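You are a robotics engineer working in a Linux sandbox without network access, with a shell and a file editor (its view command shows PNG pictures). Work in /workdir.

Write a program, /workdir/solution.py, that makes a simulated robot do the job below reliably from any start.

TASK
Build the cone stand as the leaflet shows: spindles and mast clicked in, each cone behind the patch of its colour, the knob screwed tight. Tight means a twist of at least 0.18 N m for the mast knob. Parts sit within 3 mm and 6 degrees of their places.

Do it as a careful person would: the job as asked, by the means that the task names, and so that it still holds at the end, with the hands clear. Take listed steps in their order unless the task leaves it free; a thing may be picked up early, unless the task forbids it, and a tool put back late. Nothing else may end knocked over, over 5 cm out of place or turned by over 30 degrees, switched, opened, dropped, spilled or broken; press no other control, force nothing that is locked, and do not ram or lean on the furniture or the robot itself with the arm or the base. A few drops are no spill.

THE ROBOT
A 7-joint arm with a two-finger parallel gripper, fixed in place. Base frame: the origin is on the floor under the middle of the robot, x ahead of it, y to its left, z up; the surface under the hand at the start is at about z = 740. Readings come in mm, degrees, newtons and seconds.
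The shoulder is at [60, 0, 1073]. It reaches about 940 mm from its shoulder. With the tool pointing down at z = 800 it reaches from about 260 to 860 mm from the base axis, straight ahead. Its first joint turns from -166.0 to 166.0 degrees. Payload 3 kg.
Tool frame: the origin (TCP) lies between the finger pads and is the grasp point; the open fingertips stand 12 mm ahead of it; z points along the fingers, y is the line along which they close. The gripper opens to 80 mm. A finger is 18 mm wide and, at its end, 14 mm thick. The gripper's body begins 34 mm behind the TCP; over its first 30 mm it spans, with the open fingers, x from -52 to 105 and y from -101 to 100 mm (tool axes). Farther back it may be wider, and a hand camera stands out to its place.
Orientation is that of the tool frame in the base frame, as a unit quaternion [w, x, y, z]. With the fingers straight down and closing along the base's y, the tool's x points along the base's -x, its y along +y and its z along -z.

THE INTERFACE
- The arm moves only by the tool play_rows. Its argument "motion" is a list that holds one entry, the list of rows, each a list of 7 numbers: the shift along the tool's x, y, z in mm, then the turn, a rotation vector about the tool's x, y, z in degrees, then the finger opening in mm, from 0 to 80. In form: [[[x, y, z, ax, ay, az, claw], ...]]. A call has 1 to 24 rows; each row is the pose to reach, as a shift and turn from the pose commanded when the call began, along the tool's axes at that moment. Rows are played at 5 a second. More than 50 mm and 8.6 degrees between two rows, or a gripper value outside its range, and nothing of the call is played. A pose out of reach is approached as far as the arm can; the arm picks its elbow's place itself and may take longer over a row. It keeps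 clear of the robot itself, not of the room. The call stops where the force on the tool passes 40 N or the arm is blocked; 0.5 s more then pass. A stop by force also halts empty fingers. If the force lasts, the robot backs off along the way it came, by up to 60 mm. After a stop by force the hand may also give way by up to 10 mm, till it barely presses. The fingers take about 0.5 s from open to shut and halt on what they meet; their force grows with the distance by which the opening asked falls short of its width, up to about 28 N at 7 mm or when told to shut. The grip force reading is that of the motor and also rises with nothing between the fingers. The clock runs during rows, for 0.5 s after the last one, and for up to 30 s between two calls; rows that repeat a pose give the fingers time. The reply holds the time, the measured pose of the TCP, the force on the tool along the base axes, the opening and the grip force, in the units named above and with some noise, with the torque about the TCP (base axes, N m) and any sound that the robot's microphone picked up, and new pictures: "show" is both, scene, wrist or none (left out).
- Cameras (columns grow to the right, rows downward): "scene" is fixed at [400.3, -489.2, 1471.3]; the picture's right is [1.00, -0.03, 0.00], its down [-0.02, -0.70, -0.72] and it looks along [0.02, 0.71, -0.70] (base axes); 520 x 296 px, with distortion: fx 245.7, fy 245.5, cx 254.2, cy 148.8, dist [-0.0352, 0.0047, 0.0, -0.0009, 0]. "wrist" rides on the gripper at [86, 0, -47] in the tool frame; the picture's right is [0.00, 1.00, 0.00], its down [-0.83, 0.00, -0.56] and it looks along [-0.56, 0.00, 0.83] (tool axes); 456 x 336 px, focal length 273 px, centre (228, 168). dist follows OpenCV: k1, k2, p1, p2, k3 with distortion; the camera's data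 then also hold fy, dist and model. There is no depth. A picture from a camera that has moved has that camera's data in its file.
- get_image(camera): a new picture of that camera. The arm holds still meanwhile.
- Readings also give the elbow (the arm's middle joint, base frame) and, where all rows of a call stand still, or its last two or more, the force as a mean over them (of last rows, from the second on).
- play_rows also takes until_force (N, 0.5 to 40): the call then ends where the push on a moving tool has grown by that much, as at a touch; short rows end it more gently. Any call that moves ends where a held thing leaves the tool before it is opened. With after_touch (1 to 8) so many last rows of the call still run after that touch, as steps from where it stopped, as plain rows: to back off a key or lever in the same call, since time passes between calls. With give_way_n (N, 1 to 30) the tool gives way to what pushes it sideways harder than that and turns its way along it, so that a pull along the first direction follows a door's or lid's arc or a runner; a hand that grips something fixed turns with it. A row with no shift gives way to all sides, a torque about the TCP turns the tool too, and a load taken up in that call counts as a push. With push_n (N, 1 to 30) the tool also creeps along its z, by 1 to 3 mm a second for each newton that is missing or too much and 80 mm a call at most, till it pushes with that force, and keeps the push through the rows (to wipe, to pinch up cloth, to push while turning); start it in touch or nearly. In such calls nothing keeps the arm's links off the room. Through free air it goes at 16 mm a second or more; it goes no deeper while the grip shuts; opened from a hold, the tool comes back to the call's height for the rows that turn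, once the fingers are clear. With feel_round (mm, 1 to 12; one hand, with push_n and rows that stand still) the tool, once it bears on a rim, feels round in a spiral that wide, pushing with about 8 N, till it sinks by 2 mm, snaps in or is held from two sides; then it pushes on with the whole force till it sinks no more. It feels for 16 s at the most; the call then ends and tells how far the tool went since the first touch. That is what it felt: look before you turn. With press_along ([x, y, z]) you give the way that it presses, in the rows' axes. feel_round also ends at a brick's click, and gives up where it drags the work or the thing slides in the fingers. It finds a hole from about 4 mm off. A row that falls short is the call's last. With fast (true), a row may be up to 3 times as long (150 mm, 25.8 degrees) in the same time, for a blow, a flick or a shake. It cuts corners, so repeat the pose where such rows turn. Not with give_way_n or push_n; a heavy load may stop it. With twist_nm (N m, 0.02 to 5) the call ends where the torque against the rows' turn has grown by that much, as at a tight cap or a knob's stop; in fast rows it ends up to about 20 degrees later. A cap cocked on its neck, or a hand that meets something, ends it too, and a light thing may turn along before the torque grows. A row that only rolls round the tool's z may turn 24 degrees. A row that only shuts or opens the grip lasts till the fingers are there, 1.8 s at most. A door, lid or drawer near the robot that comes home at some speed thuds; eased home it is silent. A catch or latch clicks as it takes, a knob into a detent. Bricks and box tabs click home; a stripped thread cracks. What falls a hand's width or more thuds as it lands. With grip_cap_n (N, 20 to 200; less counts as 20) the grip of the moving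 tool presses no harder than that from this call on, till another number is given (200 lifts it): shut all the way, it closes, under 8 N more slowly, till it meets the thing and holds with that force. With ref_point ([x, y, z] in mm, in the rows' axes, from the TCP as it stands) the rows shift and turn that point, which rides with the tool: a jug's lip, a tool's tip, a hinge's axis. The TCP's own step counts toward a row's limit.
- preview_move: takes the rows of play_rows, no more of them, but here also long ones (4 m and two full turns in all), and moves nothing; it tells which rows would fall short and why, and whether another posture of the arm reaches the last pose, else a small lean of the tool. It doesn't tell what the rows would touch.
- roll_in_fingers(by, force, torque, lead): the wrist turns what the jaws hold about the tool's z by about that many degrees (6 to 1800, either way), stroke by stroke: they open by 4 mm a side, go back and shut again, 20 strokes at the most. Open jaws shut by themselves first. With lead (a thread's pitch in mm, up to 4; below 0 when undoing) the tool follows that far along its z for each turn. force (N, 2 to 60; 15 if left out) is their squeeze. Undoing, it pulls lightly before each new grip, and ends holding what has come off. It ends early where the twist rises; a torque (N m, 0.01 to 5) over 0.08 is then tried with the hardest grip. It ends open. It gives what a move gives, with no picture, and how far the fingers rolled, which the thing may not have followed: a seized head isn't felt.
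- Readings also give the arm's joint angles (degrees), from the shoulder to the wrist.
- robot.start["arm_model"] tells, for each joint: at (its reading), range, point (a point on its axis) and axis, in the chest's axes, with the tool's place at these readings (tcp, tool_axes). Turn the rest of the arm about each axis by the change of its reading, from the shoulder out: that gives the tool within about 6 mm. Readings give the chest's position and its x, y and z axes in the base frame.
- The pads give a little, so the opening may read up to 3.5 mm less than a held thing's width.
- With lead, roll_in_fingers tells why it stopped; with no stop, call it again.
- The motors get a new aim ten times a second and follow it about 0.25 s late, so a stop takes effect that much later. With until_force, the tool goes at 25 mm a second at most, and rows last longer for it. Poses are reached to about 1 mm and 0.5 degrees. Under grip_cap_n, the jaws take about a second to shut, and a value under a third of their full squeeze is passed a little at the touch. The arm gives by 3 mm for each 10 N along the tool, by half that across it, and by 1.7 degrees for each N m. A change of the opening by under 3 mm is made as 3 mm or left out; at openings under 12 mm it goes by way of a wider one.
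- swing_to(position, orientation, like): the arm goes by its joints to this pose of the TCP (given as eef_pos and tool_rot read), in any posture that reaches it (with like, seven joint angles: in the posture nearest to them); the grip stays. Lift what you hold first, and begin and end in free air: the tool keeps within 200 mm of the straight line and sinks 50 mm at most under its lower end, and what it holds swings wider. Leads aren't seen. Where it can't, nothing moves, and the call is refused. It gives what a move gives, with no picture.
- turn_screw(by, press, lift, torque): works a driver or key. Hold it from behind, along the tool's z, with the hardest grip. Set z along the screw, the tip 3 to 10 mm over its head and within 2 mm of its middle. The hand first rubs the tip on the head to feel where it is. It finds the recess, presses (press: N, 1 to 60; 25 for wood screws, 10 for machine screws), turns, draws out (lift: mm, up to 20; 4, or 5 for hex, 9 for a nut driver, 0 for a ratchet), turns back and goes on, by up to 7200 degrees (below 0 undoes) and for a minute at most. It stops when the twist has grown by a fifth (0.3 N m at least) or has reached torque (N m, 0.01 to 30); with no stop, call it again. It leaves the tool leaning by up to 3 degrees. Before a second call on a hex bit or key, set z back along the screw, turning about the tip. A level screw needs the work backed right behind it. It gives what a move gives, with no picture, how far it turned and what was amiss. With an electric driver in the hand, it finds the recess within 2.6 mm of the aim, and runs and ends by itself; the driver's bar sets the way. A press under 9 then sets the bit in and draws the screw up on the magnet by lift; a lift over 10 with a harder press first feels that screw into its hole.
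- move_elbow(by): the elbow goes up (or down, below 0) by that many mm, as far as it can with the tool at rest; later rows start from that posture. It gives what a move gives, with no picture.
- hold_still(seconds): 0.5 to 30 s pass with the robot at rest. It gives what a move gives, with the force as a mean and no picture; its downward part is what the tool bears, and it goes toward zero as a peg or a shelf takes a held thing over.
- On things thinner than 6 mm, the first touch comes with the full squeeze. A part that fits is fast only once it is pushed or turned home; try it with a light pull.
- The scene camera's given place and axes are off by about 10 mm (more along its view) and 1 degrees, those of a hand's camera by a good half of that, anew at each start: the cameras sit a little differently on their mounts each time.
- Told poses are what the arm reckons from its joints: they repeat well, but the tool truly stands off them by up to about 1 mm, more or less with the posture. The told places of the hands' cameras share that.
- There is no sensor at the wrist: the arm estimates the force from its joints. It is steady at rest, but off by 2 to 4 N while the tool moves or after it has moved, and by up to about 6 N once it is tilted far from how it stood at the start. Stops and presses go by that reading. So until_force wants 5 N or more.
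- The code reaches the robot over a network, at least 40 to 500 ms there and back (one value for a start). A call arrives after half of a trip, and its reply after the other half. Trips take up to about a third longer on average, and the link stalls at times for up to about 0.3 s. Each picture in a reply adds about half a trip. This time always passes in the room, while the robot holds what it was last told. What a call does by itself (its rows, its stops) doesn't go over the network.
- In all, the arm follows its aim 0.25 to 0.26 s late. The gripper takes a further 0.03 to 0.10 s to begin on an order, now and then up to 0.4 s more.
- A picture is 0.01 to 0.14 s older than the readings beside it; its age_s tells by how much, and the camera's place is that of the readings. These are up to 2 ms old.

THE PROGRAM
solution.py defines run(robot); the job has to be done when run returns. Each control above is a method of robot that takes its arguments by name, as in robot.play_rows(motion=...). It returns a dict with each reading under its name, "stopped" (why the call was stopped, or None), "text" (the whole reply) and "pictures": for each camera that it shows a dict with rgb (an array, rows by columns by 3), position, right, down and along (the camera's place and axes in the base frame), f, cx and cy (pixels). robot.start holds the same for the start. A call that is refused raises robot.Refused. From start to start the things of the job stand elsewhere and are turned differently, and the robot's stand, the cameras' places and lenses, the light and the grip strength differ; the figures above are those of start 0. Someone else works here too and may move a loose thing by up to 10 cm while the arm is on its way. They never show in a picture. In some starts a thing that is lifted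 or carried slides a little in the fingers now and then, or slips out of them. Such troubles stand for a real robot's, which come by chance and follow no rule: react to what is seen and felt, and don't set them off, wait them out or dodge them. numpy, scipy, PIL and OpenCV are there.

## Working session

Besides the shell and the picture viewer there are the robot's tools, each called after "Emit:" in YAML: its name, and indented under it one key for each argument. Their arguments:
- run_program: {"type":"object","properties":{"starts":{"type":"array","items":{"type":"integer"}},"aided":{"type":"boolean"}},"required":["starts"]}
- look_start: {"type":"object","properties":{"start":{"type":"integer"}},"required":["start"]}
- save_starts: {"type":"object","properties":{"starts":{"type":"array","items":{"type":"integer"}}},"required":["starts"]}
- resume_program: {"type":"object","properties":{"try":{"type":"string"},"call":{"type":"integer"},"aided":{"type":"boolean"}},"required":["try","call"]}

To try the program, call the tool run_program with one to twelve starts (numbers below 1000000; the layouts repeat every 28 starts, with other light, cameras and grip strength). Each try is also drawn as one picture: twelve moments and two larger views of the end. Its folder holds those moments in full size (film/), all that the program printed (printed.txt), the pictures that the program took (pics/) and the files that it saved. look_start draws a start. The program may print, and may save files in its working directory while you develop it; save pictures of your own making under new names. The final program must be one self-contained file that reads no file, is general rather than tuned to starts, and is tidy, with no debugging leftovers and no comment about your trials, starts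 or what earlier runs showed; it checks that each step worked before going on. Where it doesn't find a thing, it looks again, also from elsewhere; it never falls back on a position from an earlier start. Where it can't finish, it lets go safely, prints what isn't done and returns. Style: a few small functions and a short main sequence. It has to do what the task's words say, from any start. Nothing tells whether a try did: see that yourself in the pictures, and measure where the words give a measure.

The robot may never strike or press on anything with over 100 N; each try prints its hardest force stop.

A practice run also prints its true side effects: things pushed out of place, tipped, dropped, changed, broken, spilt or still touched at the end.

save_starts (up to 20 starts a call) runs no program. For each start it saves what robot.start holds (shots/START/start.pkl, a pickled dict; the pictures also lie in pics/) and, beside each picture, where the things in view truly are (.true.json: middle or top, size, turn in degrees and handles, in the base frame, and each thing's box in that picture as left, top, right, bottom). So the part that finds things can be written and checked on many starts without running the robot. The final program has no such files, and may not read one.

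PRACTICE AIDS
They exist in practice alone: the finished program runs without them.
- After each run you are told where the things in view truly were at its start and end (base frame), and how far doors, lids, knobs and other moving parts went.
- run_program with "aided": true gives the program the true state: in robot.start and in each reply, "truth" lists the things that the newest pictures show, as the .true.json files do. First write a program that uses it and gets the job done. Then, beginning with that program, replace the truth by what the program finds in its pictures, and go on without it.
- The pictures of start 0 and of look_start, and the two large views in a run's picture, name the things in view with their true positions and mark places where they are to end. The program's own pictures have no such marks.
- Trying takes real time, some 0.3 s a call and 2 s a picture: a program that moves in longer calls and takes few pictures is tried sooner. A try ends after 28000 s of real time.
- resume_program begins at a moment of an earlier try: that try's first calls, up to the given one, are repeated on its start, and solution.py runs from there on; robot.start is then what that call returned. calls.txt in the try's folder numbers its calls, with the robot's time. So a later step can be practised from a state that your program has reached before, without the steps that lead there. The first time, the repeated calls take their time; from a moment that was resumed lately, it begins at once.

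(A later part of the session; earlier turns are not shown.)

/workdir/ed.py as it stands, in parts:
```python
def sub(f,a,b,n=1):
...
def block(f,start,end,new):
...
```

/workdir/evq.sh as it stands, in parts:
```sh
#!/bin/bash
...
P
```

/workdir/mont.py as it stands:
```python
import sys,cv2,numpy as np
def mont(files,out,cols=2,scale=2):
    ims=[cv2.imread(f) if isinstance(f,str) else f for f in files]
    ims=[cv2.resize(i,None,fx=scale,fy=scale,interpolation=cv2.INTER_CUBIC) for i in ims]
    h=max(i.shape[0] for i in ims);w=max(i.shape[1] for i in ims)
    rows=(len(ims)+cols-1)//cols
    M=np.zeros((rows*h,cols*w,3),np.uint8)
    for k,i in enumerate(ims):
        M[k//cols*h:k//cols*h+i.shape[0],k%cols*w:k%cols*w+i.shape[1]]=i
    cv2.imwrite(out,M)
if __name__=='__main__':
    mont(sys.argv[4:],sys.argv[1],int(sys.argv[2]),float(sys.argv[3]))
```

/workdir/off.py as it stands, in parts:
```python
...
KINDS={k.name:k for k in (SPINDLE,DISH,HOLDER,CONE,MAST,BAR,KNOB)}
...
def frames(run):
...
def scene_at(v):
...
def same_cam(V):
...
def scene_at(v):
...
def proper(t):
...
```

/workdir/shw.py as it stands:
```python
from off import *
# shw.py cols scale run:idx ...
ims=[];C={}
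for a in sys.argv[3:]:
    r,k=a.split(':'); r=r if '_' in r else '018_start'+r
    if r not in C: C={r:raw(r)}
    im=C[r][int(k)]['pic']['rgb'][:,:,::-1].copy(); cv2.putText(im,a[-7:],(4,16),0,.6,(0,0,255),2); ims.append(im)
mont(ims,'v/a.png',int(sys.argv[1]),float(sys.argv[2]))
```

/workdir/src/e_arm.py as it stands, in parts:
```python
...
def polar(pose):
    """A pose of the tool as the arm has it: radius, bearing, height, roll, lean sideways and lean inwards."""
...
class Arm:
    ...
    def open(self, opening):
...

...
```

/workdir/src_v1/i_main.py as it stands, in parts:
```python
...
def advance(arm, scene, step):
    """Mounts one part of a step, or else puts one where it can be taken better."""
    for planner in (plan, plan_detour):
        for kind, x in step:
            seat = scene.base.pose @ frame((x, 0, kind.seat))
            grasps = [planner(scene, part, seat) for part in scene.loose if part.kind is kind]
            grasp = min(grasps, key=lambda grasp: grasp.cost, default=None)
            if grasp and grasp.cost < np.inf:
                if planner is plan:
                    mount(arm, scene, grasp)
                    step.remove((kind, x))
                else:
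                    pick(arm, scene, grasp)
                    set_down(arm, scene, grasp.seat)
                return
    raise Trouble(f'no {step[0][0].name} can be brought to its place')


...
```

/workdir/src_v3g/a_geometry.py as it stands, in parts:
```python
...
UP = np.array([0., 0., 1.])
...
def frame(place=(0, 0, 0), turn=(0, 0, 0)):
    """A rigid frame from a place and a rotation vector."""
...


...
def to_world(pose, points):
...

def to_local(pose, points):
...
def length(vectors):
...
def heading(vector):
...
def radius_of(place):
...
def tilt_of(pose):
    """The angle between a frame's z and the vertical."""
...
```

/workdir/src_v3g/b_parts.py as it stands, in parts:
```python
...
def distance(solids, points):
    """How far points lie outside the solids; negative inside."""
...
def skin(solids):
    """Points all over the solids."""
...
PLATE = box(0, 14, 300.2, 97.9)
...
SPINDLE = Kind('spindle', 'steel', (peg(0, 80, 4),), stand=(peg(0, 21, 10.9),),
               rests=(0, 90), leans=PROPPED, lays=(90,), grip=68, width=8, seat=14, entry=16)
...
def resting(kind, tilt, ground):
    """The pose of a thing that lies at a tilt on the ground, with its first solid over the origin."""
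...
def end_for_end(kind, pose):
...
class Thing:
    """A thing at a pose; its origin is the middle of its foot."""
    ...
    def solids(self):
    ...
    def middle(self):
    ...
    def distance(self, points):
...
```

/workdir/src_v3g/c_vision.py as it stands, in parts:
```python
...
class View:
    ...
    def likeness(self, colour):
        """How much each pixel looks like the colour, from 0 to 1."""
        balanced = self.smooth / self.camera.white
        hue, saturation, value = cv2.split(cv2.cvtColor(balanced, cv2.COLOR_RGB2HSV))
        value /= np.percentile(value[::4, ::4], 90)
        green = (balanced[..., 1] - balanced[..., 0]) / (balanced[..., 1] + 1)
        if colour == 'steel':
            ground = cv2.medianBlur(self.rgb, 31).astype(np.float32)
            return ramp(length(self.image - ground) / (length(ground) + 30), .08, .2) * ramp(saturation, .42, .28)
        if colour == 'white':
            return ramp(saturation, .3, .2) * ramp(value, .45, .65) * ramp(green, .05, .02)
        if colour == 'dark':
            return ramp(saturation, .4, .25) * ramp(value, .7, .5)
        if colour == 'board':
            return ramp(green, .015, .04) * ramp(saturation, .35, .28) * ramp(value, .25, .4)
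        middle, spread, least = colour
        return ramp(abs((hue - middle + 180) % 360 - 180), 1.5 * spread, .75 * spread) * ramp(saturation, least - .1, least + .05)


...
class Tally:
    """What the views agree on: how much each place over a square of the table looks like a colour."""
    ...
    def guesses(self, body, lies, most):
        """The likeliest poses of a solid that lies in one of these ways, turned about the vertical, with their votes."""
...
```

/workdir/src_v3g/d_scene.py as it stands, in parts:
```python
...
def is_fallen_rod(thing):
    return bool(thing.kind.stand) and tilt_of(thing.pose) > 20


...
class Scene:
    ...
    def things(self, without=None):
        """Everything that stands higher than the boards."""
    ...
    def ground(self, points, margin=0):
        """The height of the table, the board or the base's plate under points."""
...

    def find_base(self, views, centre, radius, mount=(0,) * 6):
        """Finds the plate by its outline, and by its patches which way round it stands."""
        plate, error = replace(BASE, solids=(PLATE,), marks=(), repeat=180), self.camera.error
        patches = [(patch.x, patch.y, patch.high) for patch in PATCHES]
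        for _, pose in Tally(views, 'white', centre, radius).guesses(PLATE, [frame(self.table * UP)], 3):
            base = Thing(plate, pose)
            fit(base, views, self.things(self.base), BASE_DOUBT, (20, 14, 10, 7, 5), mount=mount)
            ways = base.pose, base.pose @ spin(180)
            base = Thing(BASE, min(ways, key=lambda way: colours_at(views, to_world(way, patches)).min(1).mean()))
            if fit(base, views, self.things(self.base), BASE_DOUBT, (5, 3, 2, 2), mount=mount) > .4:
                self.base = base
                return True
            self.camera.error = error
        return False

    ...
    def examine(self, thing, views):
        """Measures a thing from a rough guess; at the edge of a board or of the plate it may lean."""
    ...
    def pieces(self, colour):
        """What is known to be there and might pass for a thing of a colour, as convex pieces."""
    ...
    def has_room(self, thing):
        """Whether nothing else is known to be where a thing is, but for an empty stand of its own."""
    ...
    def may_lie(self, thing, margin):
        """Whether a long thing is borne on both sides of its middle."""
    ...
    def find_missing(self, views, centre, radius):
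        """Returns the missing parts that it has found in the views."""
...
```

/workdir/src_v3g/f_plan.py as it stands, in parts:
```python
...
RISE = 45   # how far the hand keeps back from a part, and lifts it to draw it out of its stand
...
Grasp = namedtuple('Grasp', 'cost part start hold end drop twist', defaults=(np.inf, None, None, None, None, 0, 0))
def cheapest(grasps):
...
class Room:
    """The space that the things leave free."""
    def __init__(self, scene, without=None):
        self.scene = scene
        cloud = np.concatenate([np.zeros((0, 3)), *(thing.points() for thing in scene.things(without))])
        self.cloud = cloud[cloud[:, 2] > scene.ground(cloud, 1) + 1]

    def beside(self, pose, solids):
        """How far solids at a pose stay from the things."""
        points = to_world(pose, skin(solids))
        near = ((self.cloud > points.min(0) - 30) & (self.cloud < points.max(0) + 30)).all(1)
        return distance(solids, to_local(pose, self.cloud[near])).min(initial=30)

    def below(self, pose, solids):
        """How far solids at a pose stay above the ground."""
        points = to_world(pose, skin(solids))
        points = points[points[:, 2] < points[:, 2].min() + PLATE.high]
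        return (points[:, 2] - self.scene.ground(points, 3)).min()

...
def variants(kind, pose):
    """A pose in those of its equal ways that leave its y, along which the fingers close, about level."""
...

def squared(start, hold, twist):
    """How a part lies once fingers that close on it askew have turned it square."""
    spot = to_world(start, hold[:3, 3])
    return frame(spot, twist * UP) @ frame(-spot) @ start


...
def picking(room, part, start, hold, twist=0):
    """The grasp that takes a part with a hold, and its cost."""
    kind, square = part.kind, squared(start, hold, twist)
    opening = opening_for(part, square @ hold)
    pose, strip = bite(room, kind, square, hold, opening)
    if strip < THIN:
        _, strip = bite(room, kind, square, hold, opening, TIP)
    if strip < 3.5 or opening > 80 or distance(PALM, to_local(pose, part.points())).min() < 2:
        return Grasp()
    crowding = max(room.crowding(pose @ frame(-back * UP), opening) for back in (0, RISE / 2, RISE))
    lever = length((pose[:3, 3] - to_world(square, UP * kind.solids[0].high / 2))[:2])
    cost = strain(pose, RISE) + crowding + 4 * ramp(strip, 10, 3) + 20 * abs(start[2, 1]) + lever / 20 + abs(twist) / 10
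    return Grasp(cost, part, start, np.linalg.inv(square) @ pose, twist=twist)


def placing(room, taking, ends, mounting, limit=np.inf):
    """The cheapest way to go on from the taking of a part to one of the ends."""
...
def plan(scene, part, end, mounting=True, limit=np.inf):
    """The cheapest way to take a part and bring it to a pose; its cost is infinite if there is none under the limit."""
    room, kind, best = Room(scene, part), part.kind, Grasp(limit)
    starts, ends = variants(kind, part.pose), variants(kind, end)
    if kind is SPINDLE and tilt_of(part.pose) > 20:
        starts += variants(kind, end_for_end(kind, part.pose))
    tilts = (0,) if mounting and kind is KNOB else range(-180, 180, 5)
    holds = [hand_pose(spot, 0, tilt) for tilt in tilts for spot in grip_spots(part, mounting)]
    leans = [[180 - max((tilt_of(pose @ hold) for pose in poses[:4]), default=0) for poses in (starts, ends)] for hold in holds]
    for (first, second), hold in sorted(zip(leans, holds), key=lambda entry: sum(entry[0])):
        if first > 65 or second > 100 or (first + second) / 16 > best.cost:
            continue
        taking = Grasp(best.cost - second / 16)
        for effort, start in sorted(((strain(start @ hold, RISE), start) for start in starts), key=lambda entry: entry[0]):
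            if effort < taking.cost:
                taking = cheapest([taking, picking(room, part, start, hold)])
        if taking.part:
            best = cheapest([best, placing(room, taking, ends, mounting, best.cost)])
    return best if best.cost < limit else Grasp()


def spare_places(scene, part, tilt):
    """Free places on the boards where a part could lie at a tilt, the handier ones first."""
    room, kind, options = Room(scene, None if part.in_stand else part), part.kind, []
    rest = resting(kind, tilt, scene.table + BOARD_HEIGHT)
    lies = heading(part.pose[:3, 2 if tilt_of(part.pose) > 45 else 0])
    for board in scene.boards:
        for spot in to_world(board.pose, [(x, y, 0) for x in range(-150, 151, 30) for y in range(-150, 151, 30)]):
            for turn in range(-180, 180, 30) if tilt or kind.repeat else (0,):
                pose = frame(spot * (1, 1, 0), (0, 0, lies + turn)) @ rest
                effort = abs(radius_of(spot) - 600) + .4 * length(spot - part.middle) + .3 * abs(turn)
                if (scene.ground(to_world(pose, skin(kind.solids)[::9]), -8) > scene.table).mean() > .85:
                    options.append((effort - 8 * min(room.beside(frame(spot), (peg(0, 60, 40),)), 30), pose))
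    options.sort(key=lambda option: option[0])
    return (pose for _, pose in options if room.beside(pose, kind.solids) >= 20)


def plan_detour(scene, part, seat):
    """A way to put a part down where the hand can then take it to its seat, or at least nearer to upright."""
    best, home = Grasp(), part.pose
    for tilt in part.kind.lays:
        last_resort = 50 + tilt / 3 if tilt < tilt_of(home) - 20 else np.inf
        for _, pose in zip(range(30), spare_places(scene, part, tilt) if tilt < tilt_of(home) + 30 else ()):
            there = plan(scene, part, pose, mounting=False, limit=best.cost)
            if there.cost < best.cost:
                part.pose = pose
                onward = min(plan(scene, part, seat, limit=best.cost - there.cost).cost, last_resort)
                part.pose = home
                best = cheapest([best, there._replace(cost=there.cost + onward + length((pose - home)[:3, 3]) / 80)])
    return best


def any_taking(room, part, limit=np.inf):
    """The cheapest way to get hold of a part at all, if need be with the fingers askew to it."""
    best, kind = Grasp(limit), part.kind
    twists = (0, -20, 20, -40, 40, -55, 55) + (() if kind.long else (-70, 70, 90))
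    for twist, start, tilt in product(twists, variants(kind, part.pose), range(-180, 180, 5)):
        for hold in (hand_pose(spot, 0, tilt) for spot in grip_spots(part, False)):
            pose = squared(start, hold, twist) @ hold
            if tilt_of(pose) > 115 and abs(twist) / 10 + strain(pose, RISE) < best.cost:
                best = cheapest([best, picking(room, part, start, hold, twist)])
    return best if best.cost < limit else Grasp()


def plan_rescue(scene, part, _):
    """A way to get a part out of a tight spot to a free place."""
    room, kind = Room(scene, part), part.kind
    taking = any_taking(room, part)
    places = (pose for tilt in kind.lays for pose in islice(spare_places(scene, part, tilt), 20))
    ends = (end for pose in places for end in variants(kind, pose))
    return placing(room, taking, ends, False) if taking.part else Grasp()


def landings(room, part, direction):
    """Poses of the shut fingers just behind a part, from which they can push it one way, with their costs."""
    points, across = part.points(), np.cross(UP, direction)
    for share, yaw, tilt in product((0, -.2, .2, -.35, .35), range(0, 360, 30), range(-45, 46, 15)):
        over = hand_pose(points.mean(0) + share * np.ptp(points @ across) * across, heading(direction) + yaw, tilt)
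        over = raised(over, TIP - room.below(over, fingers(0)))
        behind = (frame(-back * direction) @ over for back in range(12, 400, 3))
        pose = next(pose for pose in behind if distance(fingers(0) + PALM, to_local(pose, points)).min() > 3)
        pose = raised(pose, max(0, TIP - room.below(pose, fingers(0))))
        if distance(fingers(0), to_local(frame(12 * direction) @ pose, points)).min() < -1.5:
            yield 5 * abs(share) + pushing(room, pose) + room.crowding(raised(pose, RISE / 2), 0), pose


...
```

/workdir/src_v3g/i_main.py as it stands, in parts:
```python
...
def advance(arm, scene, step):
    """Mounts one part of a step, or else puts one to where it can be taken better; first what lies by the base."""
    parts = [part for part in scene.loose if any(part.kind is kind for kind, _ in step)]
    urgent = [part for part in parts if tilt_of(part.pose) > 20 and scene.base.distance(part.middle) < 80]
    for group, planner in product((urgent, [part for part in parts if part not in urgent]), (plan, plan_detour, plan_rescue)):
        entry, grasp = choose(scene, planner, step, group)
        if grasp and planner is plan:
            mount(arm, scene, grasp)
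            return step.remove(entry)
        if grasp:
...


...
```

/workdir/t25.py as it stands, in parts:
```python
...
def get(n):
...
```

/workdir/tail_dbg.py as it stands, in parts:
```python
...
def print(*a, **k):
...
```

```bash
cd /workdir; cat > t69.py <<'P'
from t25 import *
for n in sys.argv[1:]:
    sc,p,seat=get(n); room=Room(sc,p); kind=p.kind
    t0=time.time(); S=list(spare_places(sc,p,90)); print(n,len(S),[(s[:2,3].round(),round(heading(s[:3,2]))) for s in S[:12]],time.time()-t0)
    print([ (b.middle.round(),b.solids[0].a*2,b.solids[0].b*2) for b in sc.boards])
    for pl in (plan,plan_detour,plan_rescue):
        t0=time.time(); g=pl(sc,p,seat); print(pl.__name__,g.cost,round(time.time()-t0))
    t=any_taking(room,p); print(t.cost,t.twist,t.hold[:3,3],tilt_of(t.start@t.hold), [round(v[2,1],2) for v in variants(kind,p.pose)])
    for s in S[:6]: print([round(placing(room,t,[e],False).cost,1) for e in variants(kind,s)], [polar(e@t.hold).round() for e in variants(kind,s)])
P
OMP_NUM_THREADS=1 python3 t69.py s68 s68b
```

```text
s68 2 [(array([772., -36.]), 130), (array([719.,  26.]), -50)] 0.7489731311798096
[(array([383., 381., 744.]), np.float64(307.52740478515625), np.float64(228.14166259765625)), (array([786., -49., 744.]), np.float64(307.2608947753906), np.float64(238.41546630859375))]
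plan inf 0
plan_detour inf 3
plan_rescue inf 3
3.449298583338388 20 [11.   -0.   39.91] 179.84817158346252 [np.float64(-0.0), np.float64(-0.0)]
[inf, inf] [array([686.,  -1., 763., -49.,  -8.,  -7.]), array([ 686.,   -1.,  741.,  131., -128., -112.])]
[inf, inf] [array([685.,  -0., 763., 131.,   8.,   7.]), array([685.,  -0., 741., -49., 129., 111.])]
s68b 2 [(array([772., -36.]), 131), (array([719.,  26.]), -49)] 0.8615477085113525
[(array([383., 381., 744.]), np.float64(307.52740478515625), np.float64(228.14166259765625)), (array([786., -49., 744.]), np.float64(307.2608947753906), np.float64(238.41546630859375))]
plan inf 0
plan_detour inf 6
plan_rescue inf 2
1.4086519677828118 0 [10.11 -0.   40.51] 176.05210106135993 [np.float64(-0.0), np.float64(-0.0)]
[inf, inf] [array([686.,  -0., 762., -49.,  -7.,  -7.]), array([ 686.,   -0.,  742.,  131., -127., -113.])]
[inf, inf] [array([685.,  -0., 762., 131.,   8.,   7.]), array([685.,  -0., 742., -49., 128., 112.])]
```

```bash
cd /workdir; python3 - <<'P'
from ed import *
block('f_plan.py','def spare_places(','def plan_detour','''def spare_places(scene, part, tilt):
    """Free level places where a part could lie at a tilt, the handier ones first."""
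    room, kind, options = Room(scene, None if part.in_stand else part), part.kind, []
    rest, lies = resting(kind, tilt, 0), heading(part.pose[:3, 2 if tilt_of(part.pose) > 45 else 0])
    for spot in scene.spots():
        space = length((room.cloud - spot)[:, :2]).min()
        effort = abs(radius_of(spot) - 600) + .4 * length(spot - part.middle) - 4 * min(space, 110)
        for turn in range(-180, 180, 30) if tilt or kind.repeat else (0,):
            options.append((effort + .3 * abs(turn), frame(spot, (0, 0, lies + turn)) @ rest))
    for _, pose in sorted(options, key=lambda option: option[0]):
        points = to_world(pose, skin(kind.solids))
        if np.ptp([scene.ground(points, margin) for margin in (-8, 20)]) == 0 and room.beside(pose, kind.solids) >= 20:
            yield pose


''')
sub('d_scene.py','''    def find_base(self''','''    def spots(self):
        """Places on a grid that lie between the things, and so are sure to be on the table or a board."""
        points = np.concatenate([thing.points() for thing in self.boards + self.things()])
        feet = cv2.convexHull(points[points[:, 2] < self.table + 2, :2].astype(np.float32))
        grid = np.array([(x, y, 0.) for x in range(-990, 991, 30) for y in range(-990, 991, 30)
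                         if cv2.pointPolygonTest(feet, (x, y), True) > 30])
        grid[:, 2] = self.ground(grid)
        return grid[grid[:, 2] < self.table + PLATE.high]

    def find_base(self''')
P
OMP_NUM_THREADS=1 python3 t69.py s68 s68b 2>&1 | grep -v '^\[' | cut -c1-330
```

```text
s68 409 [(array([697., 170.]), 100), (array([697., 200.]), 100), (array([697., 140.]), 100), (array([676., 171.]), 70), (array([717., 179.]), 130), (array([697., 230.]), 100), (array([697., 110.]), 100), (array([676., 201.]), 70), (array([717., 209.]), 130), (array([676., 141.]), 70), (array([717., 149.]), 130), (array([659., 18
plan inf 0
plan_detour inf 38
plan_rescue 4.990217451401478 2
3.449298583338388 20 [11.   -0.   39.91] 179.84817158346252 [np.float64(-0.0), np.float64(-0.0)]
s68b 411 [(array([717., 179.]), 131), (array([717., 209.]), 131), (array([717., 149.]), 131), (array([698., 170.]), 101), (array([729., 197.]), 161), (array([717., 119.]), 131), (array([717., 239.]), 131), (array([698., 200.]), 101), (array([729., 227.]), 161), (array([698., 140.]), 101), (array([729., 167.]), 161), (array([677.
plan inf 0
plan_detour 18.42180628956056 45
plan_rescue 2.9429044131041646 1
1.4086519677828118 0 [10.11 -0.   40.51] 176.05210106135993 [np.float64(-0.0), np.float64(-0.0)]
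```

```bash
cd /workdir; python3 - <<'P'
from ed import *
s=open('src/f_plan.py').read()
i=s.index('def plan_detour'); j=s.index('def any_taking'); k=s.index('def plan_rescue'); l=s.index('def landings')
anyt=s[j:k].replace("variants(kind, part.pose), range","starts_of(part), range")
new='''def plan_detour(scene, part, seat):
    """A way to put a part down where it can be taken to its seat; failing that, nearer to upright or just elsewhere."""
    room, kind, best, home = Room(scene, part), part.kind, Grasp(), part.pose
    taking = any_taking(room, part)
    for tilt in kind.lays if taking.part else ():
        last_resort = 50 + tilt / 3 if tilt < tilt_of(home) - 20 else 100
        for pose in islice(spare_places(scene, part, tilt), 30):
            part.pose = pose
            onward = min(plan(scene, part, seat, limit=best.cost - taking.cost).cost, last_resort)
            part.pose, onward = home, onward + length((pose - home)[:3, 3]) / 80
            there = placing(room, taking, variants(kind, pose), False, best.cost - onward)
            there = cheapest([there, plan(scene, part, pose, False, min(there.cost, best.cost - onward))])
            best = cheapest([best, there._replace(cost=there.cost + onward)])
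    return best


'''
s=s[:i]+anyt+new+s[l:]
open('src/f_plan.py','w').write(s)
sub('f_plan.py','''    starts, ends = variants(kind, part.pose), variants(kind, end)
    if kind is SPINDLE and tilt_of(part.pose) > 20:
        starts += variants(kind, end_for_end(kind, part.pose))
''','''    starts, ends = starts_of(part), variants(kind, end)
    if mounting and kind is SPINDLE and is_fallen_rod(part) and abs(tilt_of(part.pose) - 90) > 2:
        return best  # propped up, it cannot be measured well enough for its hole
''')
sub('f_plan.py','''def squared(start''','''def starts_of(part):
    """The equal ways in which a part lies; a fallen spindle has no top."""
    ways = [part.pose] + [end_for_end(SPINDLE, part.pose)] * (part.kind is SPINDLE and is_fallen_rod(part))
    return [pose for way in ways for pose in variants(part.kind, way)]


def squared(start''')
sub('i_main.py','(plan, plan_detour, plan_rescue)','(plan, plan_detour)')
P
sed -i 's/        return best  # propped/        return Grasp()  # propped/' src/f_plan.py
sed -i '/plan_rescue/d' t26.py; sed -i 's/,plan_rescue//' t69.py; OMP_NUM_THREADS=1 timeout 560 python3 t26.py 2>&1 | cut -c1-200
```

```text
h6 ['push [19. -2.] lean15 roll93 (12s)', 'plan 20 z25 tw-40 lean9 op66 T96 (67s)']
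h13 ['NO PUSH']
Traceback (most recent call last):
  File "/workdir/t26.py", line 11, in <module>
    g=plan(sc,p,seat)
  File "<string>", line 1161, in plan
  File "<string>", line 1085, in starts_of
TypeError: can't multiply sequence by non-int of type 'numpy.bool'
```

```bash
cd /workdir; for s in 71 57; do echo == $s; ./evq.sh 025_start$s 130 | grep -v peck | awk '/GAVE UP/{n++} {print} n==2{exit}' | awk '{k=$0; gsub(/[-0-9.#]+/,"",k); if(++c[k]<=3) print}' | head -42; done
```

```text
== 71
[118] FORCED DROP [529.9 401.5 862.2]
[119] ## the spindle is not where it was.
[130] find spindle #32 [] MISSING
[165] find spindle #44 [] MISSING
[209] ## the spindle is not where it was.
[223] find spindle #61 ['[467.7 484.9 789.1] T0 true[ 0.3 0.1 -1.1] T0'] MISSING
[300] ## the spindle is not where it was.
[313] find spindle #90 ['[467.9 484.8 789.1] T0 true[ 0.1 0.2 -1.1] T0'] MISSING
[406] ## the next part is not to be had.
[420] find spindle #121 ['[881. -19.8 782.9] T55 ']
[431] close spindle #125 q0.00 [837.4 -20. 786.8] T47
[508] ## the next part is not to be had.
[601] ## the next part is not to be had.
[863] ## GAVE UP [('spindle', 118)]
[879] FORCED DROP [608.5 239.4 827.7]
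[880] ## the dish is not where it was.
[892] find dish #266 ['[571. 249.6 745.5] T0 true[ 1. -0.6 -1.5] T0']
[1171] row 4: the held thing left the tool; the commande [830.3, -192.9, 891.7] F [-0.9, -2.1, 0.8] gap 0.0
[1171] ## the guide bar is not where it was.
[1183] find guide bar #301 ['[ 901.6 -147.9 755. ] T0 true[ 1.4 -0.1 -1. ] T180']
[1267] FORCED DROP [715.8 -54.1 832. ]
[1268] ## the knob is not where it was.
[1280] find knob #315 ['[746.9 -17.5 763.5] T90 ']
[1293] close knob #319 q0.77 [747.1 -17.6 764.4] T89
[1293] KNOB at[747.1 -17.6 764.4] T89>15 c30.7 lean29/45 r695/37>639/16 d27 tw0
[1315] row 5: the arm was blocked (forearm on something [688.0, -112.2, 812.5] F [-2.7, -2.5, 1.5] gap 28.4
[1329] find knob #326 [] MISSING
[1369] find knob #338 [] MISSING
[1945] ## GAVE UP [('knob', 0)]
== 57
[75] FORCED DROP [535.1 488.5 860.8]
[76] ## the spindle is not where it was.
[88] find spindle #26 ['[545.1 489.2 749.8] T79 ']
[99] close spindle #30 q0.98 [545. 489.3 747.8] T83
[169] SPINDLE at[545. 489.3 747.8] T83>0 c20.6 lean3/80 r676/-64>511/119 d0 tw0
[247] ## the spindle is not where it was.
[259] find spindle #51 ['[775.9 173.6 777.7] T43 ']
[271] close spindle #55 q0.00 [752.1 175. 778.1] T39
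[271] find spindle #55 [] MISSING
[307] find spindle #67 [] MISSING
[341] ## the next part is not to be had.
[392] find spindle #95 ['[903.8 92.1 774.3] T3 ']
[405] close spindle #99 q0.27 [902.7 89.2 766.4] T2
[441] ## the next part is not to be had.
[531] ## the next part is not to be had.
[898] ## GAVE UP [('spindle', 118)]
[1044] FORCED DROP [450.7 454.9 818.1]
[1045] ## the holder is not where it was.
[1057] find holder #271 ['[418.4 485.1 765.6] T0 true[-0.4 -0.1 -0.6] T0']
[1165] FORCED DROP [680.1 239.8 968.5]
[1166] ## the mast is not where it was.
[1180] find mast #288 [] MISSING
[1216] find mast #300 [] MISSING
[1268] find mast #316 ['[320.8 -22.4 840.3] T0 ']
[1279] close mast #320 q0.17 [314.9 -24.5 832.3] T0
[1885] ## GAVE UP [('mast', 0)]
```

```bash
cd /workdir; sed -i 's/    return bool(thing.kind.stand) and tilt_of(thing.pose) > 20/    return bool(thing.kind.stand and tilt_of(thing.pose) > 20)/' src/d_scene.py; (OMP_NUM_THREADS=1 python3 t26.py s10 s15 m13 k6 s4 m6 c9 c15 c12 m31 m52 m39 s38 c51 s68 s68b s68c s62 > t26.out 2>&1 &) ; python3 shw.py 4 .9 025_start71:29 025_start71:30 025_start71:31 025_start71:32 025_start57:285 025_start57:286 025_start57:287 025_start57:288; grep -n "#32 \|^\[2[01][0-9]\]" runs/025_start71/ev.txt | head -12 | cut -c1-330 | sed 's/  */ /g'
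```

```text
38:[130] confirm base #32 q0.76 [-0.1 -0.5 0.1] [0. 0. 0.1] true[ 0.4 0. -0.9] T0
39:[130] find spindle #32 [] MISSING [([468.0, 485.0, 788.0], 0), ([497.0, 461.0, 799.0], 35)]
41:[202] find spindle #56 [] MISSING [([468.0, 485.0, 788.0], 0), ([497.0, 461.0, 799.0], 35)]
42:[202] SPINDLE t=456.5 at[467.5 484.9 789.2] T0>0 c11.4 lean0/0 r633/51>563/52 s548/476 d0 tw0 q3=-37.6
43:[207] confirm spindle #57 q0.81 [ 0.5 0.6 -0. ] [0. 0. 0.] true[-0. -0.6 -1.2] T0
44:[209] stopped in row 11: touch; the commanded pose now lies on the [468.4, 486.1, 844.9] F [0.2, 1.4, 4.6] gap 20.0
45:[209] ## Setback: the spindle is not where it was.
```

View /workdir/v/a.png

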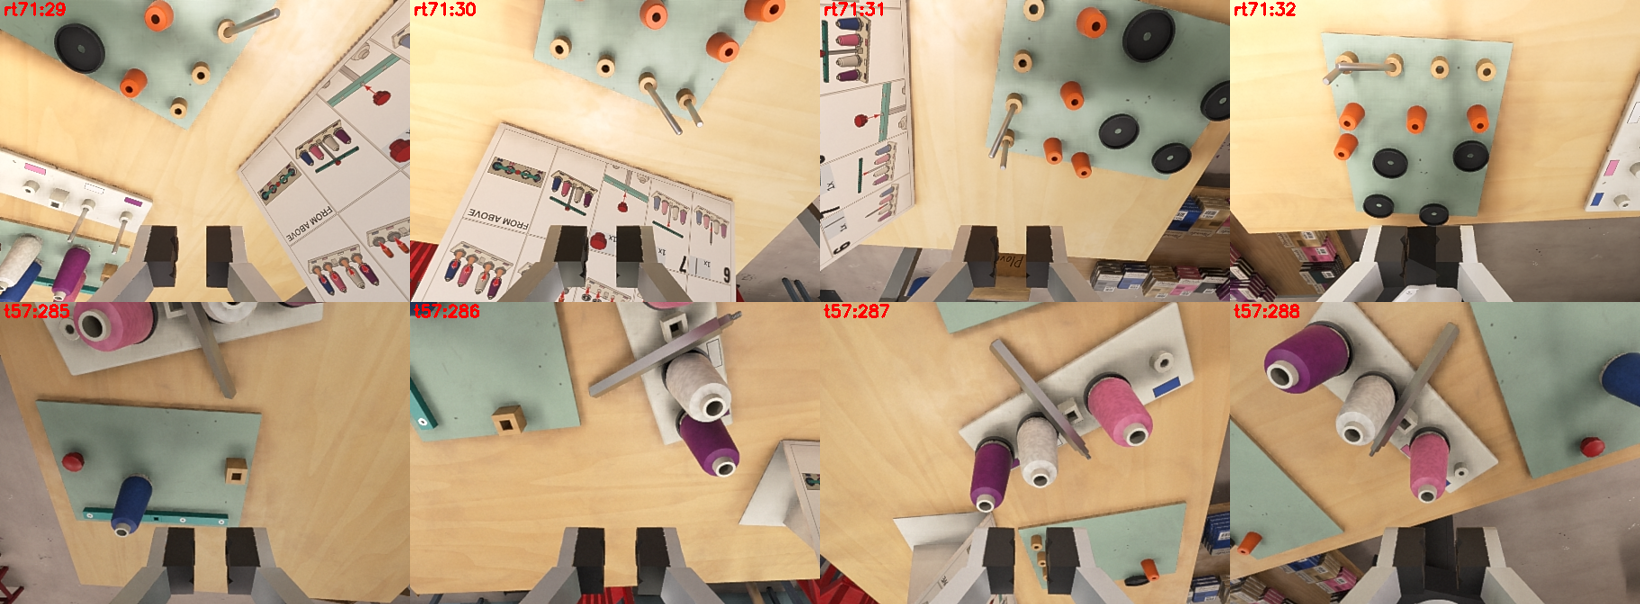

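```bash
cd /workdir; cat t45.py; ls finds | head -50 | tr '\n' ' '; sed -n '/^\[1165\]/,/^\[1216\]/p' runs/025_start57/ev.txt | cut -c1-200 | sed 's/  */ /g' | head
```

```text
from rods import *
# t45.py prefix : re-find after each recorded drop
def load_find(f):
    c=pickle.load(open(f,'rb')); V=views_of(c['frames']); v=V[3]; sc=scene_at(v); T=[proper(t) for t in v.things[1:]]
    sc.fixed=[t for t in T if t.kind.name!='leaflet' or c['run']>='020']
    return c,V,sc
def kinds_for(c,sc):
    if c['name']!='cone': return [KINDS[c['name']]]
    L=raw(c['run']); return [proper(thing_of(next(d['held'] for d in L[c['k']::-1] if d['held'] and d['held'][0]=='cone'))).kind] if 0 else [k for k in {proper(thing_of(t)).kind for t in L[22]['things'] if t[0]=='cone'} if k not in [t.kind for t in sc.fixed]]
if __name__=='__main__':
  ims=[]
  for f in sorted(sum((glob.glob(f'finds/{a}*') for a in sys.argv[1:]),[])):
    c,V,sc=load_find(f); sc.missing=kinds_for(c,sc); t0=time.time(); cen=np.mean([w.tool[:3,3] for w in V[:4]],0); n=4
    found=sc.find_missing(V[:4],cen,300)
    if sc.missing and len(V)>4: found+=sc.find_missing(V,sc.base.middle,650); n=16
    tr=[x for T in c['later'] for x in T or [] if x['name']==NM[c['name']]]
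    def cmp(t):
        x=min(tr,key=lambda x:length(x['centre']-t.middle),default=None)
        return f"{t.middle.round(0)} T{tilt_of(t.pose):.0f} q{sc.measure(t,V[:n]):.2f} "+(f"{(x['centre']-t.middle).round(0)} T{x['tilt']}" if x and length(x['centre']-t.middle)<40 else '?')
    print(f[6:-4],n,[cmp(t) for t in found],f'{time.time()-t0:.0f}s','' if found else sorted({(tuple(x['centre']),x['tilt']) for x in tr if x['tilt']>10}),flush=True)
    v=max(V[:n],key=lambda v:sum(v.shows(t.points()).mean() for t in found)) if found else V[1]
    im=crop(v,found[0],sc.things(found[0]),200) if found else cv2.resize(v.rgb[:,:,::-1],(200,200)); cv2.putText(im,f[-16:-4],(2,12),0,.45,(0,0,255),1); ims.append(im)
  mont(ims,f'v/f_{sys.argv[1]}.png',8,1)
cone_017_start2_76.pkl cone_018_start0_79.pkl cone_018_start0_87.pkl cone_018_start11_123.pkl cone_018_start15_127.pkl cone_018_start4_101.pkl cone_018_start6_124.pkl cone_020_start0_81.pkl cone_020_start12_257.pkl cone_020_start13_212.pkl cone_020_start15_204.pkl cone_020_start16_136.pkl cone_020_start1_76.pkl cone_020_start27_252.pkl cone_020_start27_288.pkl cone_020_start9_207.pkl cone_020_start9_223.pkl cone_022_start31_119.pkl cone_022_start35_223.pkl cone_022_start39_112.pkl cone_022_start39_117.pkl cone_022_start42_138.pkl cone_022_start45_126.pkl cone_022_start47_234.pkl cone_022_start51_188.pkl cone_022_start51_193.pkl dish_018_start0_43.pkl dish_018_start3_46.pkl dish_018_start5_51.pkl dish_019_start7_43.pkl dish_020_start0_43.pkl dish_020_start12_44.pkl dish_020_start1_47.pkl dish_020_start27_223.pkl dish_020_start5_46.pkl dish_020_start9_182.pkl dish_022_start39_83.pkl dish_022_start54_84.pkl guidebar_017_start9_76.pkl guidebar_018_start0_117.pkl guidebar_018_start0_122.pkl guidebar_018_start11_188.pkl guidebar_018_start3_103.pkl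 guidebar_018_start6_146.pkl guidebar_020_start0_134.pkl guidebar_020_start16_170.pkl guidebar_020_start9_367.pkl guidebar_022_start38_203.pkl guidebar_022_start51_340.pkl holder_017_start2_52.pkl [1165] FORCED DROP [680.1 239.8 968.5]
[1166] ## Setback: the mast is not where it was.
[1180] confirm base #288 q0.73 [0.3 0.1 0. ] [ 0. 0. -0.1] true[-0.6 0.4 -0. ] T0
[1180] find mast #288 [] MISSING [([646.0, 262.0, 775.0], 72)]
[1198] elbow [56.8, 27.9, 32.4, 97.0, -24.1, 33.7, -165.1] [67.8, 25.3, 19.5, 97.6, -13.8, 32.0, -171.2]
[1216] find mast #300 [] MISSING [([646.0, 262.0, 775.0], 72)]
```

```bash
cd /workdir; cat > t70.py <<'P'
from off import *
# t70.py run k name x y z : debug the search on views k-3..k
run,k,name=sys.argv[1],int(sys.argv[2]),sys.argv[3]; true=np.array(sys.argv[4:7],float)
F=frames(run); V=same_cam(F[k-3:k+1]); sc=scene_at(F[k]); sc.fixed=[proper(t) for t in F[k].things[1:]]; kind=KINDS[name]; sc.missing=[kind]
cen=np.mean([w.tool[:3,3] for w in V],0); t0=time.time()
for tilts in [[t] for t in kind.rests]+[kind.leans]:
    grounds=(7,) if not kind.stand else (0,7,14) if len(tilts)==1 else (2,12)
    lies=[resting(kind,t,sc.table+g) for t in tilts for g in grounds]
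    T=Tally(V,kind.colour,cen,300,sc.pieces(kind.colour))
    for i,(vote,pose) in enumerate(T.guesses(kind.solids[0],lies,40)):
        th=Thing(kind,pose)
        if length((th.middle-true)[:2])<45:
            o=[len(tilts),i,round(vote,2),th.middle.round(),round(tilt_of(pose)),sc.has_room(th),sc.may_lie(th,9)]
            q=sc.examine(th,V); print(*o,'->',round(q,2),th.middle.round(),round(tilt_of(th.pose)),sc.has_room(th),sc.may_lie(th,4))
print(time.time()-t0)
mont([(m[...,0]*255).astype(np.uint8)[...,None].repeat(3,2) for m in T.maps],'v/a.png',4,.8)
t0=time.time(); print([(t.middle,tilt_of(t.pose)) for t in sc.find_missing(V,cen,300)],time.time()-t0)
P
export OMP_NUM_THREADS=1; python3 t70.py 025_start57 288 mast 646 262 775; python3 t70.py 025_start71 32 spindle 497 461 799; cat t26.out
```

```text
1 1 0.21 [629. 242. 832.] 0 True True -> 0.26 [627. 243. 833.] 3 True True
19.01524806022644
[] 39.39792823791504
1 0 0.41 [496. 459. 795.] 0 True True -> 0.33 [497. 459. 789.] 0 True True
1 1 0.35 [492. 483. 795.] 0 True True -> 0.31 [491. 481. 789.] 0 True True
1 14 0.2 [460. 467. 781.] 0 True True -> 0.3 [462. 473. 786.] 1 True True
1 3 0.27 [474. 453. 745.] 90 True True -> 0 [474. 459. 747.] 92 True False
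1 5 0.23 [498. 494. 759.] 90 True True -> 0 [497. 491. 764.] 97 True False
10 3 0.36 [476. 465. 775.] 138 True True -> 0 [475. 464. 772.] 138 True False
10 4 0.36 [492. 503. 785.] 138 True False -> 0 [493. 494. 799.] 149 True False
10 7 0.3 [498. 445. 785.] 42 True False -> 0 [487. 458. 790.] 45 True False
17.246041536331177
[] 21.18098211288452
s10 ['plan 21 z23 tw55 lean5 op64 T90 (82s)']
```

```bash
cd /workdir; export OMP_NUM_THREADS=1; cat > t71.py <<'P'
from off import *
run,k=sys.argv[1],int(sys.argv[2])
F=frames(run); V=same_cam(F[k-3:k+1]); sc=scene_at(F[k]); sc.fixed=[proper(t) for t in F[k].things[1:]]
T=Tally(V,'steel',sc.base.middle,300,sc.pieces('steel'))
mont([np.dstack([(1-m[...,1])*120,v.likeness('steel')*255,m[...,0]*255]).astype(np.uint8) for m,v in zip(T.maps,V)],'v/a.png',4,.9)
P
python3 t71.py 025_start57 288
```

```text
(no output)
```

View /workdir/v/a.png

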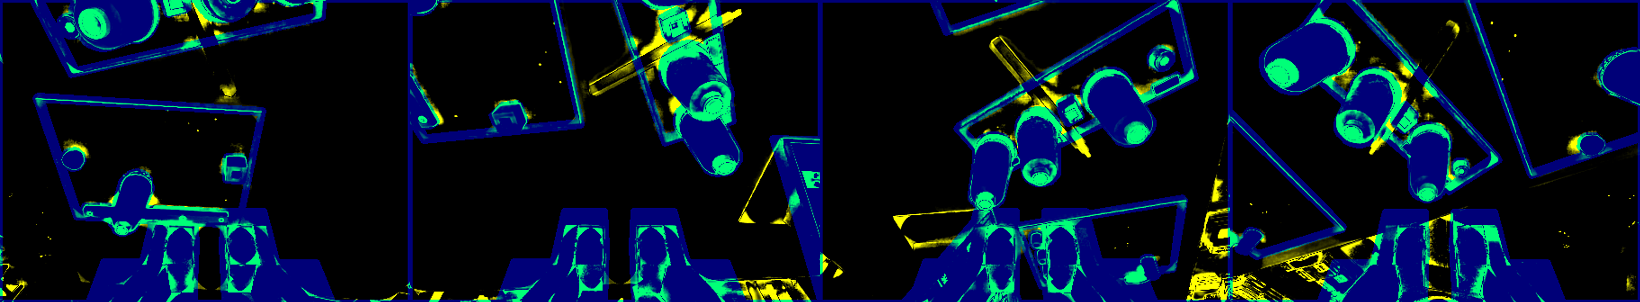

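```bash
cd /workdir; export OMP_NUM_THREADS=1; grep -n "'steel'" src/*.py | cut -c1-170; ls finds | grep -c ^mast; ls finds | grep -c ^spindle; ls finds | grep -c 025; ls t4[2-4].py mkfinds* 2>/dev/null; grep -l "finds/" *.py; cat t26.out
```

```text
src/b_parts.py:110:SPINDLE = Kind('spindle', 'steel', (peg(0, 80, 4),), stand=(peg(0, 21, 10.9),),
src/b_parts.py:118:MAST = Kind('mast', 'steel', (box(0, 165, 12.1, 12.1), box(165, 176.5, 7.8, 7.8), peg(176.5, 184.5, 2.5)),
src/c_vision.py:64:        if colour == 'steel':
src/d_scene.py:229:        tally = Tally(views, kind.colour, centre, radius, self.pieces(kind.colour) if kind.colour in ('steel', 'white') else ())
src/d_scene.py:247:            pieces += [to_world(slab.pose, np.r_[ends[:, k - 1], ends[:, k]]) for k in range(4) if colour == 'steel']
23
55
0
t42.py
t43.py
t44.py
mkfind.py
t45.py
s10 ['plan 21 z23 tw55 lean5 op64 T90 (82s)']
```

```bash
cd /workdir; export OMP_NUM_THREADS=1; ps aux | grep t26 | head -3; cat mkfind.py; cat t26.out
```

```text
agent    11127  0.0  0.0   4320  2652 ?        S    23:14   0:00 grep t26
# collects the first search after each drop/set-down for all kinds: 4 near views (+12 sweep views if the run took them)
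from off import *
import re,os
os.makedirs('finds',exist_ok=True)
for run in sorted(os.listdir('runs')):
    if run[:3] not in sys.argv[1:] or not os.path.exists(f'runs/{run}/log.pkl'): continue
    E=open(f'runs/{run}/ev.txt').read().splitlines(); L=None; armed=None; held=None
    for l in E:
        m=re.search(r'\] ([A-Z ]+) t=',l)
        if m: held=m[1].lower()
        if 'FORCED' in l or 'left the tool' in l: armed=held
        m=re.search(r'find ([a-z ]+) #(\d+) (.*)',l)
        if m and armed==m[1]:
            armed=None; L=L or raw(run); k=int(m[2]); miss='MISSING' in l
            pickle.dump(dict(run=run,k=k,name=m[1],line=l,frames=L[k-3:k+(13 if miss else 1)],survey=None,later=[f['truth'] for f in L[k-3:k+20]]),open(f"finds/{m[1].replace(' ','')}_{run}_{k}.pkl",'wb'))
s10 ['plan 21 z23 tw55 lean5 op64 T90 (82s)']
```

```bash
cd /workdir; export OMP_NUM_THREADS=1; pkill -f t26.py; (python3 mkfind.py 025 &) ; cat > t72.py <<'P'
from t25 import *
import cProfile,pstats
sc,p,seat=get(sys.argv[1])
cProfile.run('g=plan_detour(sc,p,seat)','prof'); print(g.cost); pstats.Stats('prof').sort_stats('cumtime').print_stats(22)
P
python3 t72.py s10 | grep -v '^$' | cut -c1-130 | tail -24; ls finds | grep -c 025
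```

```text
   List reduced from 176 to 22 due to restriction <22>
   ncalls  tottime  percall  cumtime  percall filename:lineno(function)
        1    0.000    0.000   92.382   92.382 {built-in method builtins.exec}
        1    0.000    0.000   92.382   92.382 <string>:1(<module>)
        1    0.005    0.005   92.382   92.382 <string>:1206(plan_detour)
    14175    0.373    0.000   79.124    0.006 <string>:1115(picking)
       60    0.143    0.002   75.833    1.264 <string>:1158(plan)
    39848    0.093    0.000   67.686    0.002 <string>:1057(crowding)
    39848    0.170    0.000   67.511    0.002 <string>:1052(hand_clearance)
194555/192839    0.097    0.000   67.313    0.000 {built-in method builtins.max}
    51744    0.166    0.000   66.574    0.001 <string>:1124(<genexpr>)
   119574   13.187    0.000   58.478    0.000 <string>:1037(beside)
    79696    0.109    0.000   50.342    0.001 <string>:1049(clearance)
  1385983   36.460    0.000   36.460    0.000 {method 'reduce' of 'numpy.ufunc' objects}
   119574    0.079    0.000   16.510    0.000 {method 'all' of 'numpy.ndarray' objects}
        1    0.040    0.040   16.264   16.264 <string>:1194(any_taking)
    77929    0.619    0.000   12.220    0.000 <string>:1064(strain)
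   105135    1.543    0.000   10.908    0.000 <string>:1043(below)
   463461    0.230    0.000   10.269    0.000 {method 'min' of 'numpy.ndarray' objects}
   134213    0.074    0.000    9.425    0.000 {method 'max' of 'numpy.ndarray' objects}
    54676    0.871    0.000    6.821    0.000 <string>:855(polar)
50
```

```bash
cd /workdir; export OMP_NUM_THREADS=1; python3 - <<'P'
from ed import *
block('f_plan.py','    def beside(self','    def below','''    def beside(self, pose, solids):
        """How far solids at a pose stay from the things."""
        points = np.asfortranarray(to_world(pose, skin(solids)))
        near = ((self.cloud > points.min(0) - 15) & (self.cloud < points.max(0) + 15)).all(1)
        return distance(solids, to_local(pose, self.cloud[near])).min(initial=30)

'''.replace('15','30'))
sub('f_plan.py','self.cloud = cloud[cloud[:, 2] > scene.ground(cloud, 1) + 1]','self.cloud = np.asfortranarray(cloud[cloud[:, 2] > scene.ground(cloud, 1) + 1])')
sub('f_plan.py','''    crowding = max(room.crowding(pose @ frame(-back * UP), opening) for back in (0, RISE / 2, RISE))
''','''    crowding = room.crowding(pose, opening)
    for back in (RISE / 2, RISE) if crowding < np.inf else ():
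        crowding = max(crowding, room.crowding(pose @ frame(-back * UP), opening))
''')
P
python3 t72.py s10 | grep -v '^$' | cut -c1-110 | head -22
```

```text
20.642504755625325
Tue Dec 29 23:17:16 2026    prof
         23862845 function calls (23786075 primitive calls) in 31.282 seconds
   Ordered by: cumulative time
   List reduced from 176 to 22 due to restriction <22>
   ncalls  tottime  percall  cumtime  percall filename:lineno(function)
        1    0.000    0.000   31.298   31.298 {built-in method builtins.exec}
        1    0.000    0.000   31.298   31.298 <string>:1(<module>)
        1    0.005    0.005   31.298   31.298 <string>:1208(plan_detour)
       60    0.084    0.001   23.149    0.386 <string>:1160(plan)
    14175    0.240    0.000   19.872    0.001 <string>:1115(picking)
    77929    0.412    0.000   10.882    0.000 <string>:1064(strain)
    15476    0.028    0.000    9.875    0.001 <string>:1057(crowding)
    15476    0.066    0.000    9.815    0.001 <string>:1052(hand_clearance)
        1    0.036    0.036    7.947    7.947 <string>:1196(any_taking)
    46458    1.210    0.000    6.517    0.000 <string>:1037(beside)
    56391    0.744    0.000    6.495    0.000 <string>:1043(below)
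    30952    0.040    0.000    6.199    0.000 <string>:1049(clearance)
    54676    0.729    0.000    5.977    0.000 <string>:855(polar)
    24399    0.501    0.000    5.687    0.000 <string>:1106(bite)
173003/96233    0.106    0.000    5.648    0.000 {built-in method builtins.sorted}
      464    0.052    0.000    4.890    0.011 <string>:1132(placing)
```

```bash
cd /workdir; export OMP_NUM_THREADS=1; cp src/c_vision.py /tmp/c_vision.bak; sed -i 's/medianBlur(self.rgb, 31)/medianBlur(self.rgb, int(__import__("os").environ.get("MW",31)))/' src/c_vision.py; (MW=31 python3 t45.py mast > m31.out 2>&1 &); MW=51 timeout 570 python3 t45.py mast > m51.out 2>&1; wc -l m31.out m51.out
```

```text
  17 m31.out
  12 m51.out
  29 total
```

```bash
cd /workdir; export OMP_NUM_THREADS=1; (MW=51 python3 t45.py mast_022_start{4,5} mast_025 > m51b.out 2>&1 &); for s in 61 64 78; do echo == $s; ./evq.sh 025_start$s 140 | grep -v peck | awk -v s=$s '(s==78 && /CONE|find cone/)||/KNOB|knob/{on=1} on{print}' | awk '{k=$0; gsub(/[-0-9.#]+/,"",k); if(++c[k]<=3) print}' | head -36; done
```

```text
== 61
[999] ## the knob is not where it was.
[1013] find knob #190 ['[709.8 16.2 742.1] T1 ']
[1048] ## the knob is not where it was.
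[1061] find knob #201 ['[686.1 438.7 749.6] T180 ']
[1072] close knob #205 q0.89 [685.9 437.2 751.4] T180
[1072] ## the next part is not to be had.
[1085] find knob #209 ['[685.9 437.4 749.7] T180 ']
[1098] close knob #213 q0.87 [686. 437.2 751.7] T180
[1098] ## the next part is not to be had.
[1123] close knob #221 q0.89 [686.1 437.2 751.1] T180
[1123] ## the next part is not to be had.
[1163] find knob #233 [] MISSING
[1201] find knob #245 [] MISSING
[1420] ## GAVE UP [('knob', 0)]
[1422] ## Stopped: too many setbacks. Not done: knob
== 64
[772] ## the knob is not where it was.
[785] find knob #138 ['[550.7 501.4 750.6] T0 ']
[828] ## the knob is not where it was.
[840] find knob #149 [] MISSING
[880] find knob #161 [] MISSING
[917] ## the next part is not to be had.
[1005] ## the next part is not to be had.
[1096] ## the next part is not to be had.
[1465] ## GAVE UP [('knob', 0)]
[1467] ## Stopped: too many setbacks. Not done: knob
== 78
[646] find cone #112 [] MISSING
[685] find cone #124 [] MISSING
[759] ## the cone is not where it was.
[843] ## the next part is not to be had.
[933] ## the next part is not to be had.
[1019] ## the next part is not to be had.
[1447] ## GAVE UP [('cone', -48), ('cone', -118)]
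[1461] FORCED DROP [816.2 274.9 969.6]
[1462] ## the mast is not where it was.
[1474] find mast #372 [] MISSING
[1510] find mast #384 [] MISSING
[2166] ## GAVE UP [('mast', 0)]
[2168] ## Stopped: too many setbacks. Not done: cone, cone, mast, guide bar, knob
```

```bash
cd /workdir; c() { sed -n "/^\[$2\]/,/^\[$3\]/p" runs/025_start$1/ev.txt | sed 's/  */ /g; s/stopped in row//; s/; the commanded pose now lies on the//' | cut -c1-170; }; grep -n "KNOB t" runs/025_start6[14]/ev.txt | cut -c1-150; c 61 9[78]. 1013 | head -30; echo; c 64 785 840; echo; c 78 6[23]. 646 | head -12;  python3 shw.py 4 .9 025_start61:185 025_start61:186 025_start61:204 025_start64:144 025_start64:145 025_start78:110 025_start78:112 025_start78:372
```

```text
runs/025_start61/ev.txt:261:[990] KNOB t=2572.6 at[ 745.4 -103.7  757.3] T0>0 c8.7 lean0/0 r693/52>676/-7 s613/594 d0 tw0 q3=-7.4
runs/025_start61/ev.txt:268:[1013] KNOB t=2627.1 at[709.8  16.2 742.1] T1>0 c7.0 lean1/0 r650/85>676/38 s573/595 d3 tw0 q3=13.4
runs/025_start64/ev.txt:212:[761] KNOB t=1588.5 at[568.8 473.2 758.4] T0>0 c7.3 lean0/0 r695/48>660/29 s615/579 d0 tw0 q3=1.6
runs/025_start64/ev.txt:219:[785] KNOB t=1636.4 at[550.7 501.4 750.6] T0>0 c7.5 lean0/0 r702/45>660/29 s622/578 d0 tw0 q3=19.8
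[984] hand #184 q0.82/0.82 n1 [ 0. 0. 0. 0. 0. -0.] gap 17.8 true[ 0.5 -0.1 0.7] T0
[987] in True [-0.2 0.2 -0.2] [-1.6, 1.5, 2.9]
[990] shows_seated guide bar #185 q0.93 [ 0.2 0.6 -0.1] [-0.1 -0.1 -0.4] true[0.5 0. 0.2] T0
[990] KNOB t=2572.6 at[ 745.4 -103.7 757.3] T0>0 c8.7 lean0/0 r693/52>676/-7 s613/594 d0 tw0 q3=-7.4
[993] confirm knob #186 q0.87 [-0.2 -0.6 -0. ] [ 0. -0. 0.] 
[997] gap 29.0
[998] FORCED DROP [746.1 20.8 811.1]
[999] ## Setback: the knob is not where it was.
[1013] confirm base #190 q0.77 [-0.1 0.1 0. ] [ 0. 0. -0.1] true[ 0.8 -0.5 0.3] T0

[785] confirm base #138 q0.77 [-0.5 -0.4 -0. ] [0. 0. 0.] true[ 0.2 0.6 -0.5] T0
[785] find knob #138 ['[550.7 501.4 750.6] T0 '] 
[785] KNOB t=1636.4 at[550.7 501.4 750.6] T0>0 c7.5 lean0/0 r702/45>660/29 s622/578 d0 tw0 q3=19.8
[788] confirm knob #139 q0.67 [0.3 0.6 0. ] [ 0. 0. -0.] 
[795] gap 29.2
[810] hand #140 q0.56/0.56 n24 [ 0. -0. 0. 0. 0. -0.] gap 29.0 
[810] confirm base #140 q0.88 [ 0.5 0.2 -0. ] [0. 0. 0.1] true[-0.3 0.4 -0.5] T0
[815] in True [-0.1 -0.1 -1.1] [0.7, 2.1, 0.1]
[816] the grip shut on nothing thud, thud, thud [367.9, 583.8, 951.8] F [0.5, 1.7, 0.7] gap 0.0
[819] shows_seated knob #141 q0.34 [ 0.1 -0.1 -0.8] [-1. 0.1 0. ] 
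[828] shows_seated knob #145 q0.25 [-0.1 0. -1.3] [0.1 0.9 0. ] 
[828] ## Setback: the knob is not where it was.
[840] confirm base #149 q0.83 [-0. -0. 0.] [ 0. 0. -0.] true[-0.3 0.4 -0.6] T0

[624] confirm cone #108 q0.70 [-0.4 -0. 0. ] [0. 0. 0.] true[-0.2 -0.3 -2. ] T0
[630] gap 39.1
[631] FORCED DROP [759. 193.9 875.3]
[632] ## Setback: the cone is not where it was.
[646] confirm base #112 q0.79 [ 0.7 0.1 -0.4] [ 0. 0. -0.] true[-1. -0.1 -1.9] T0
```

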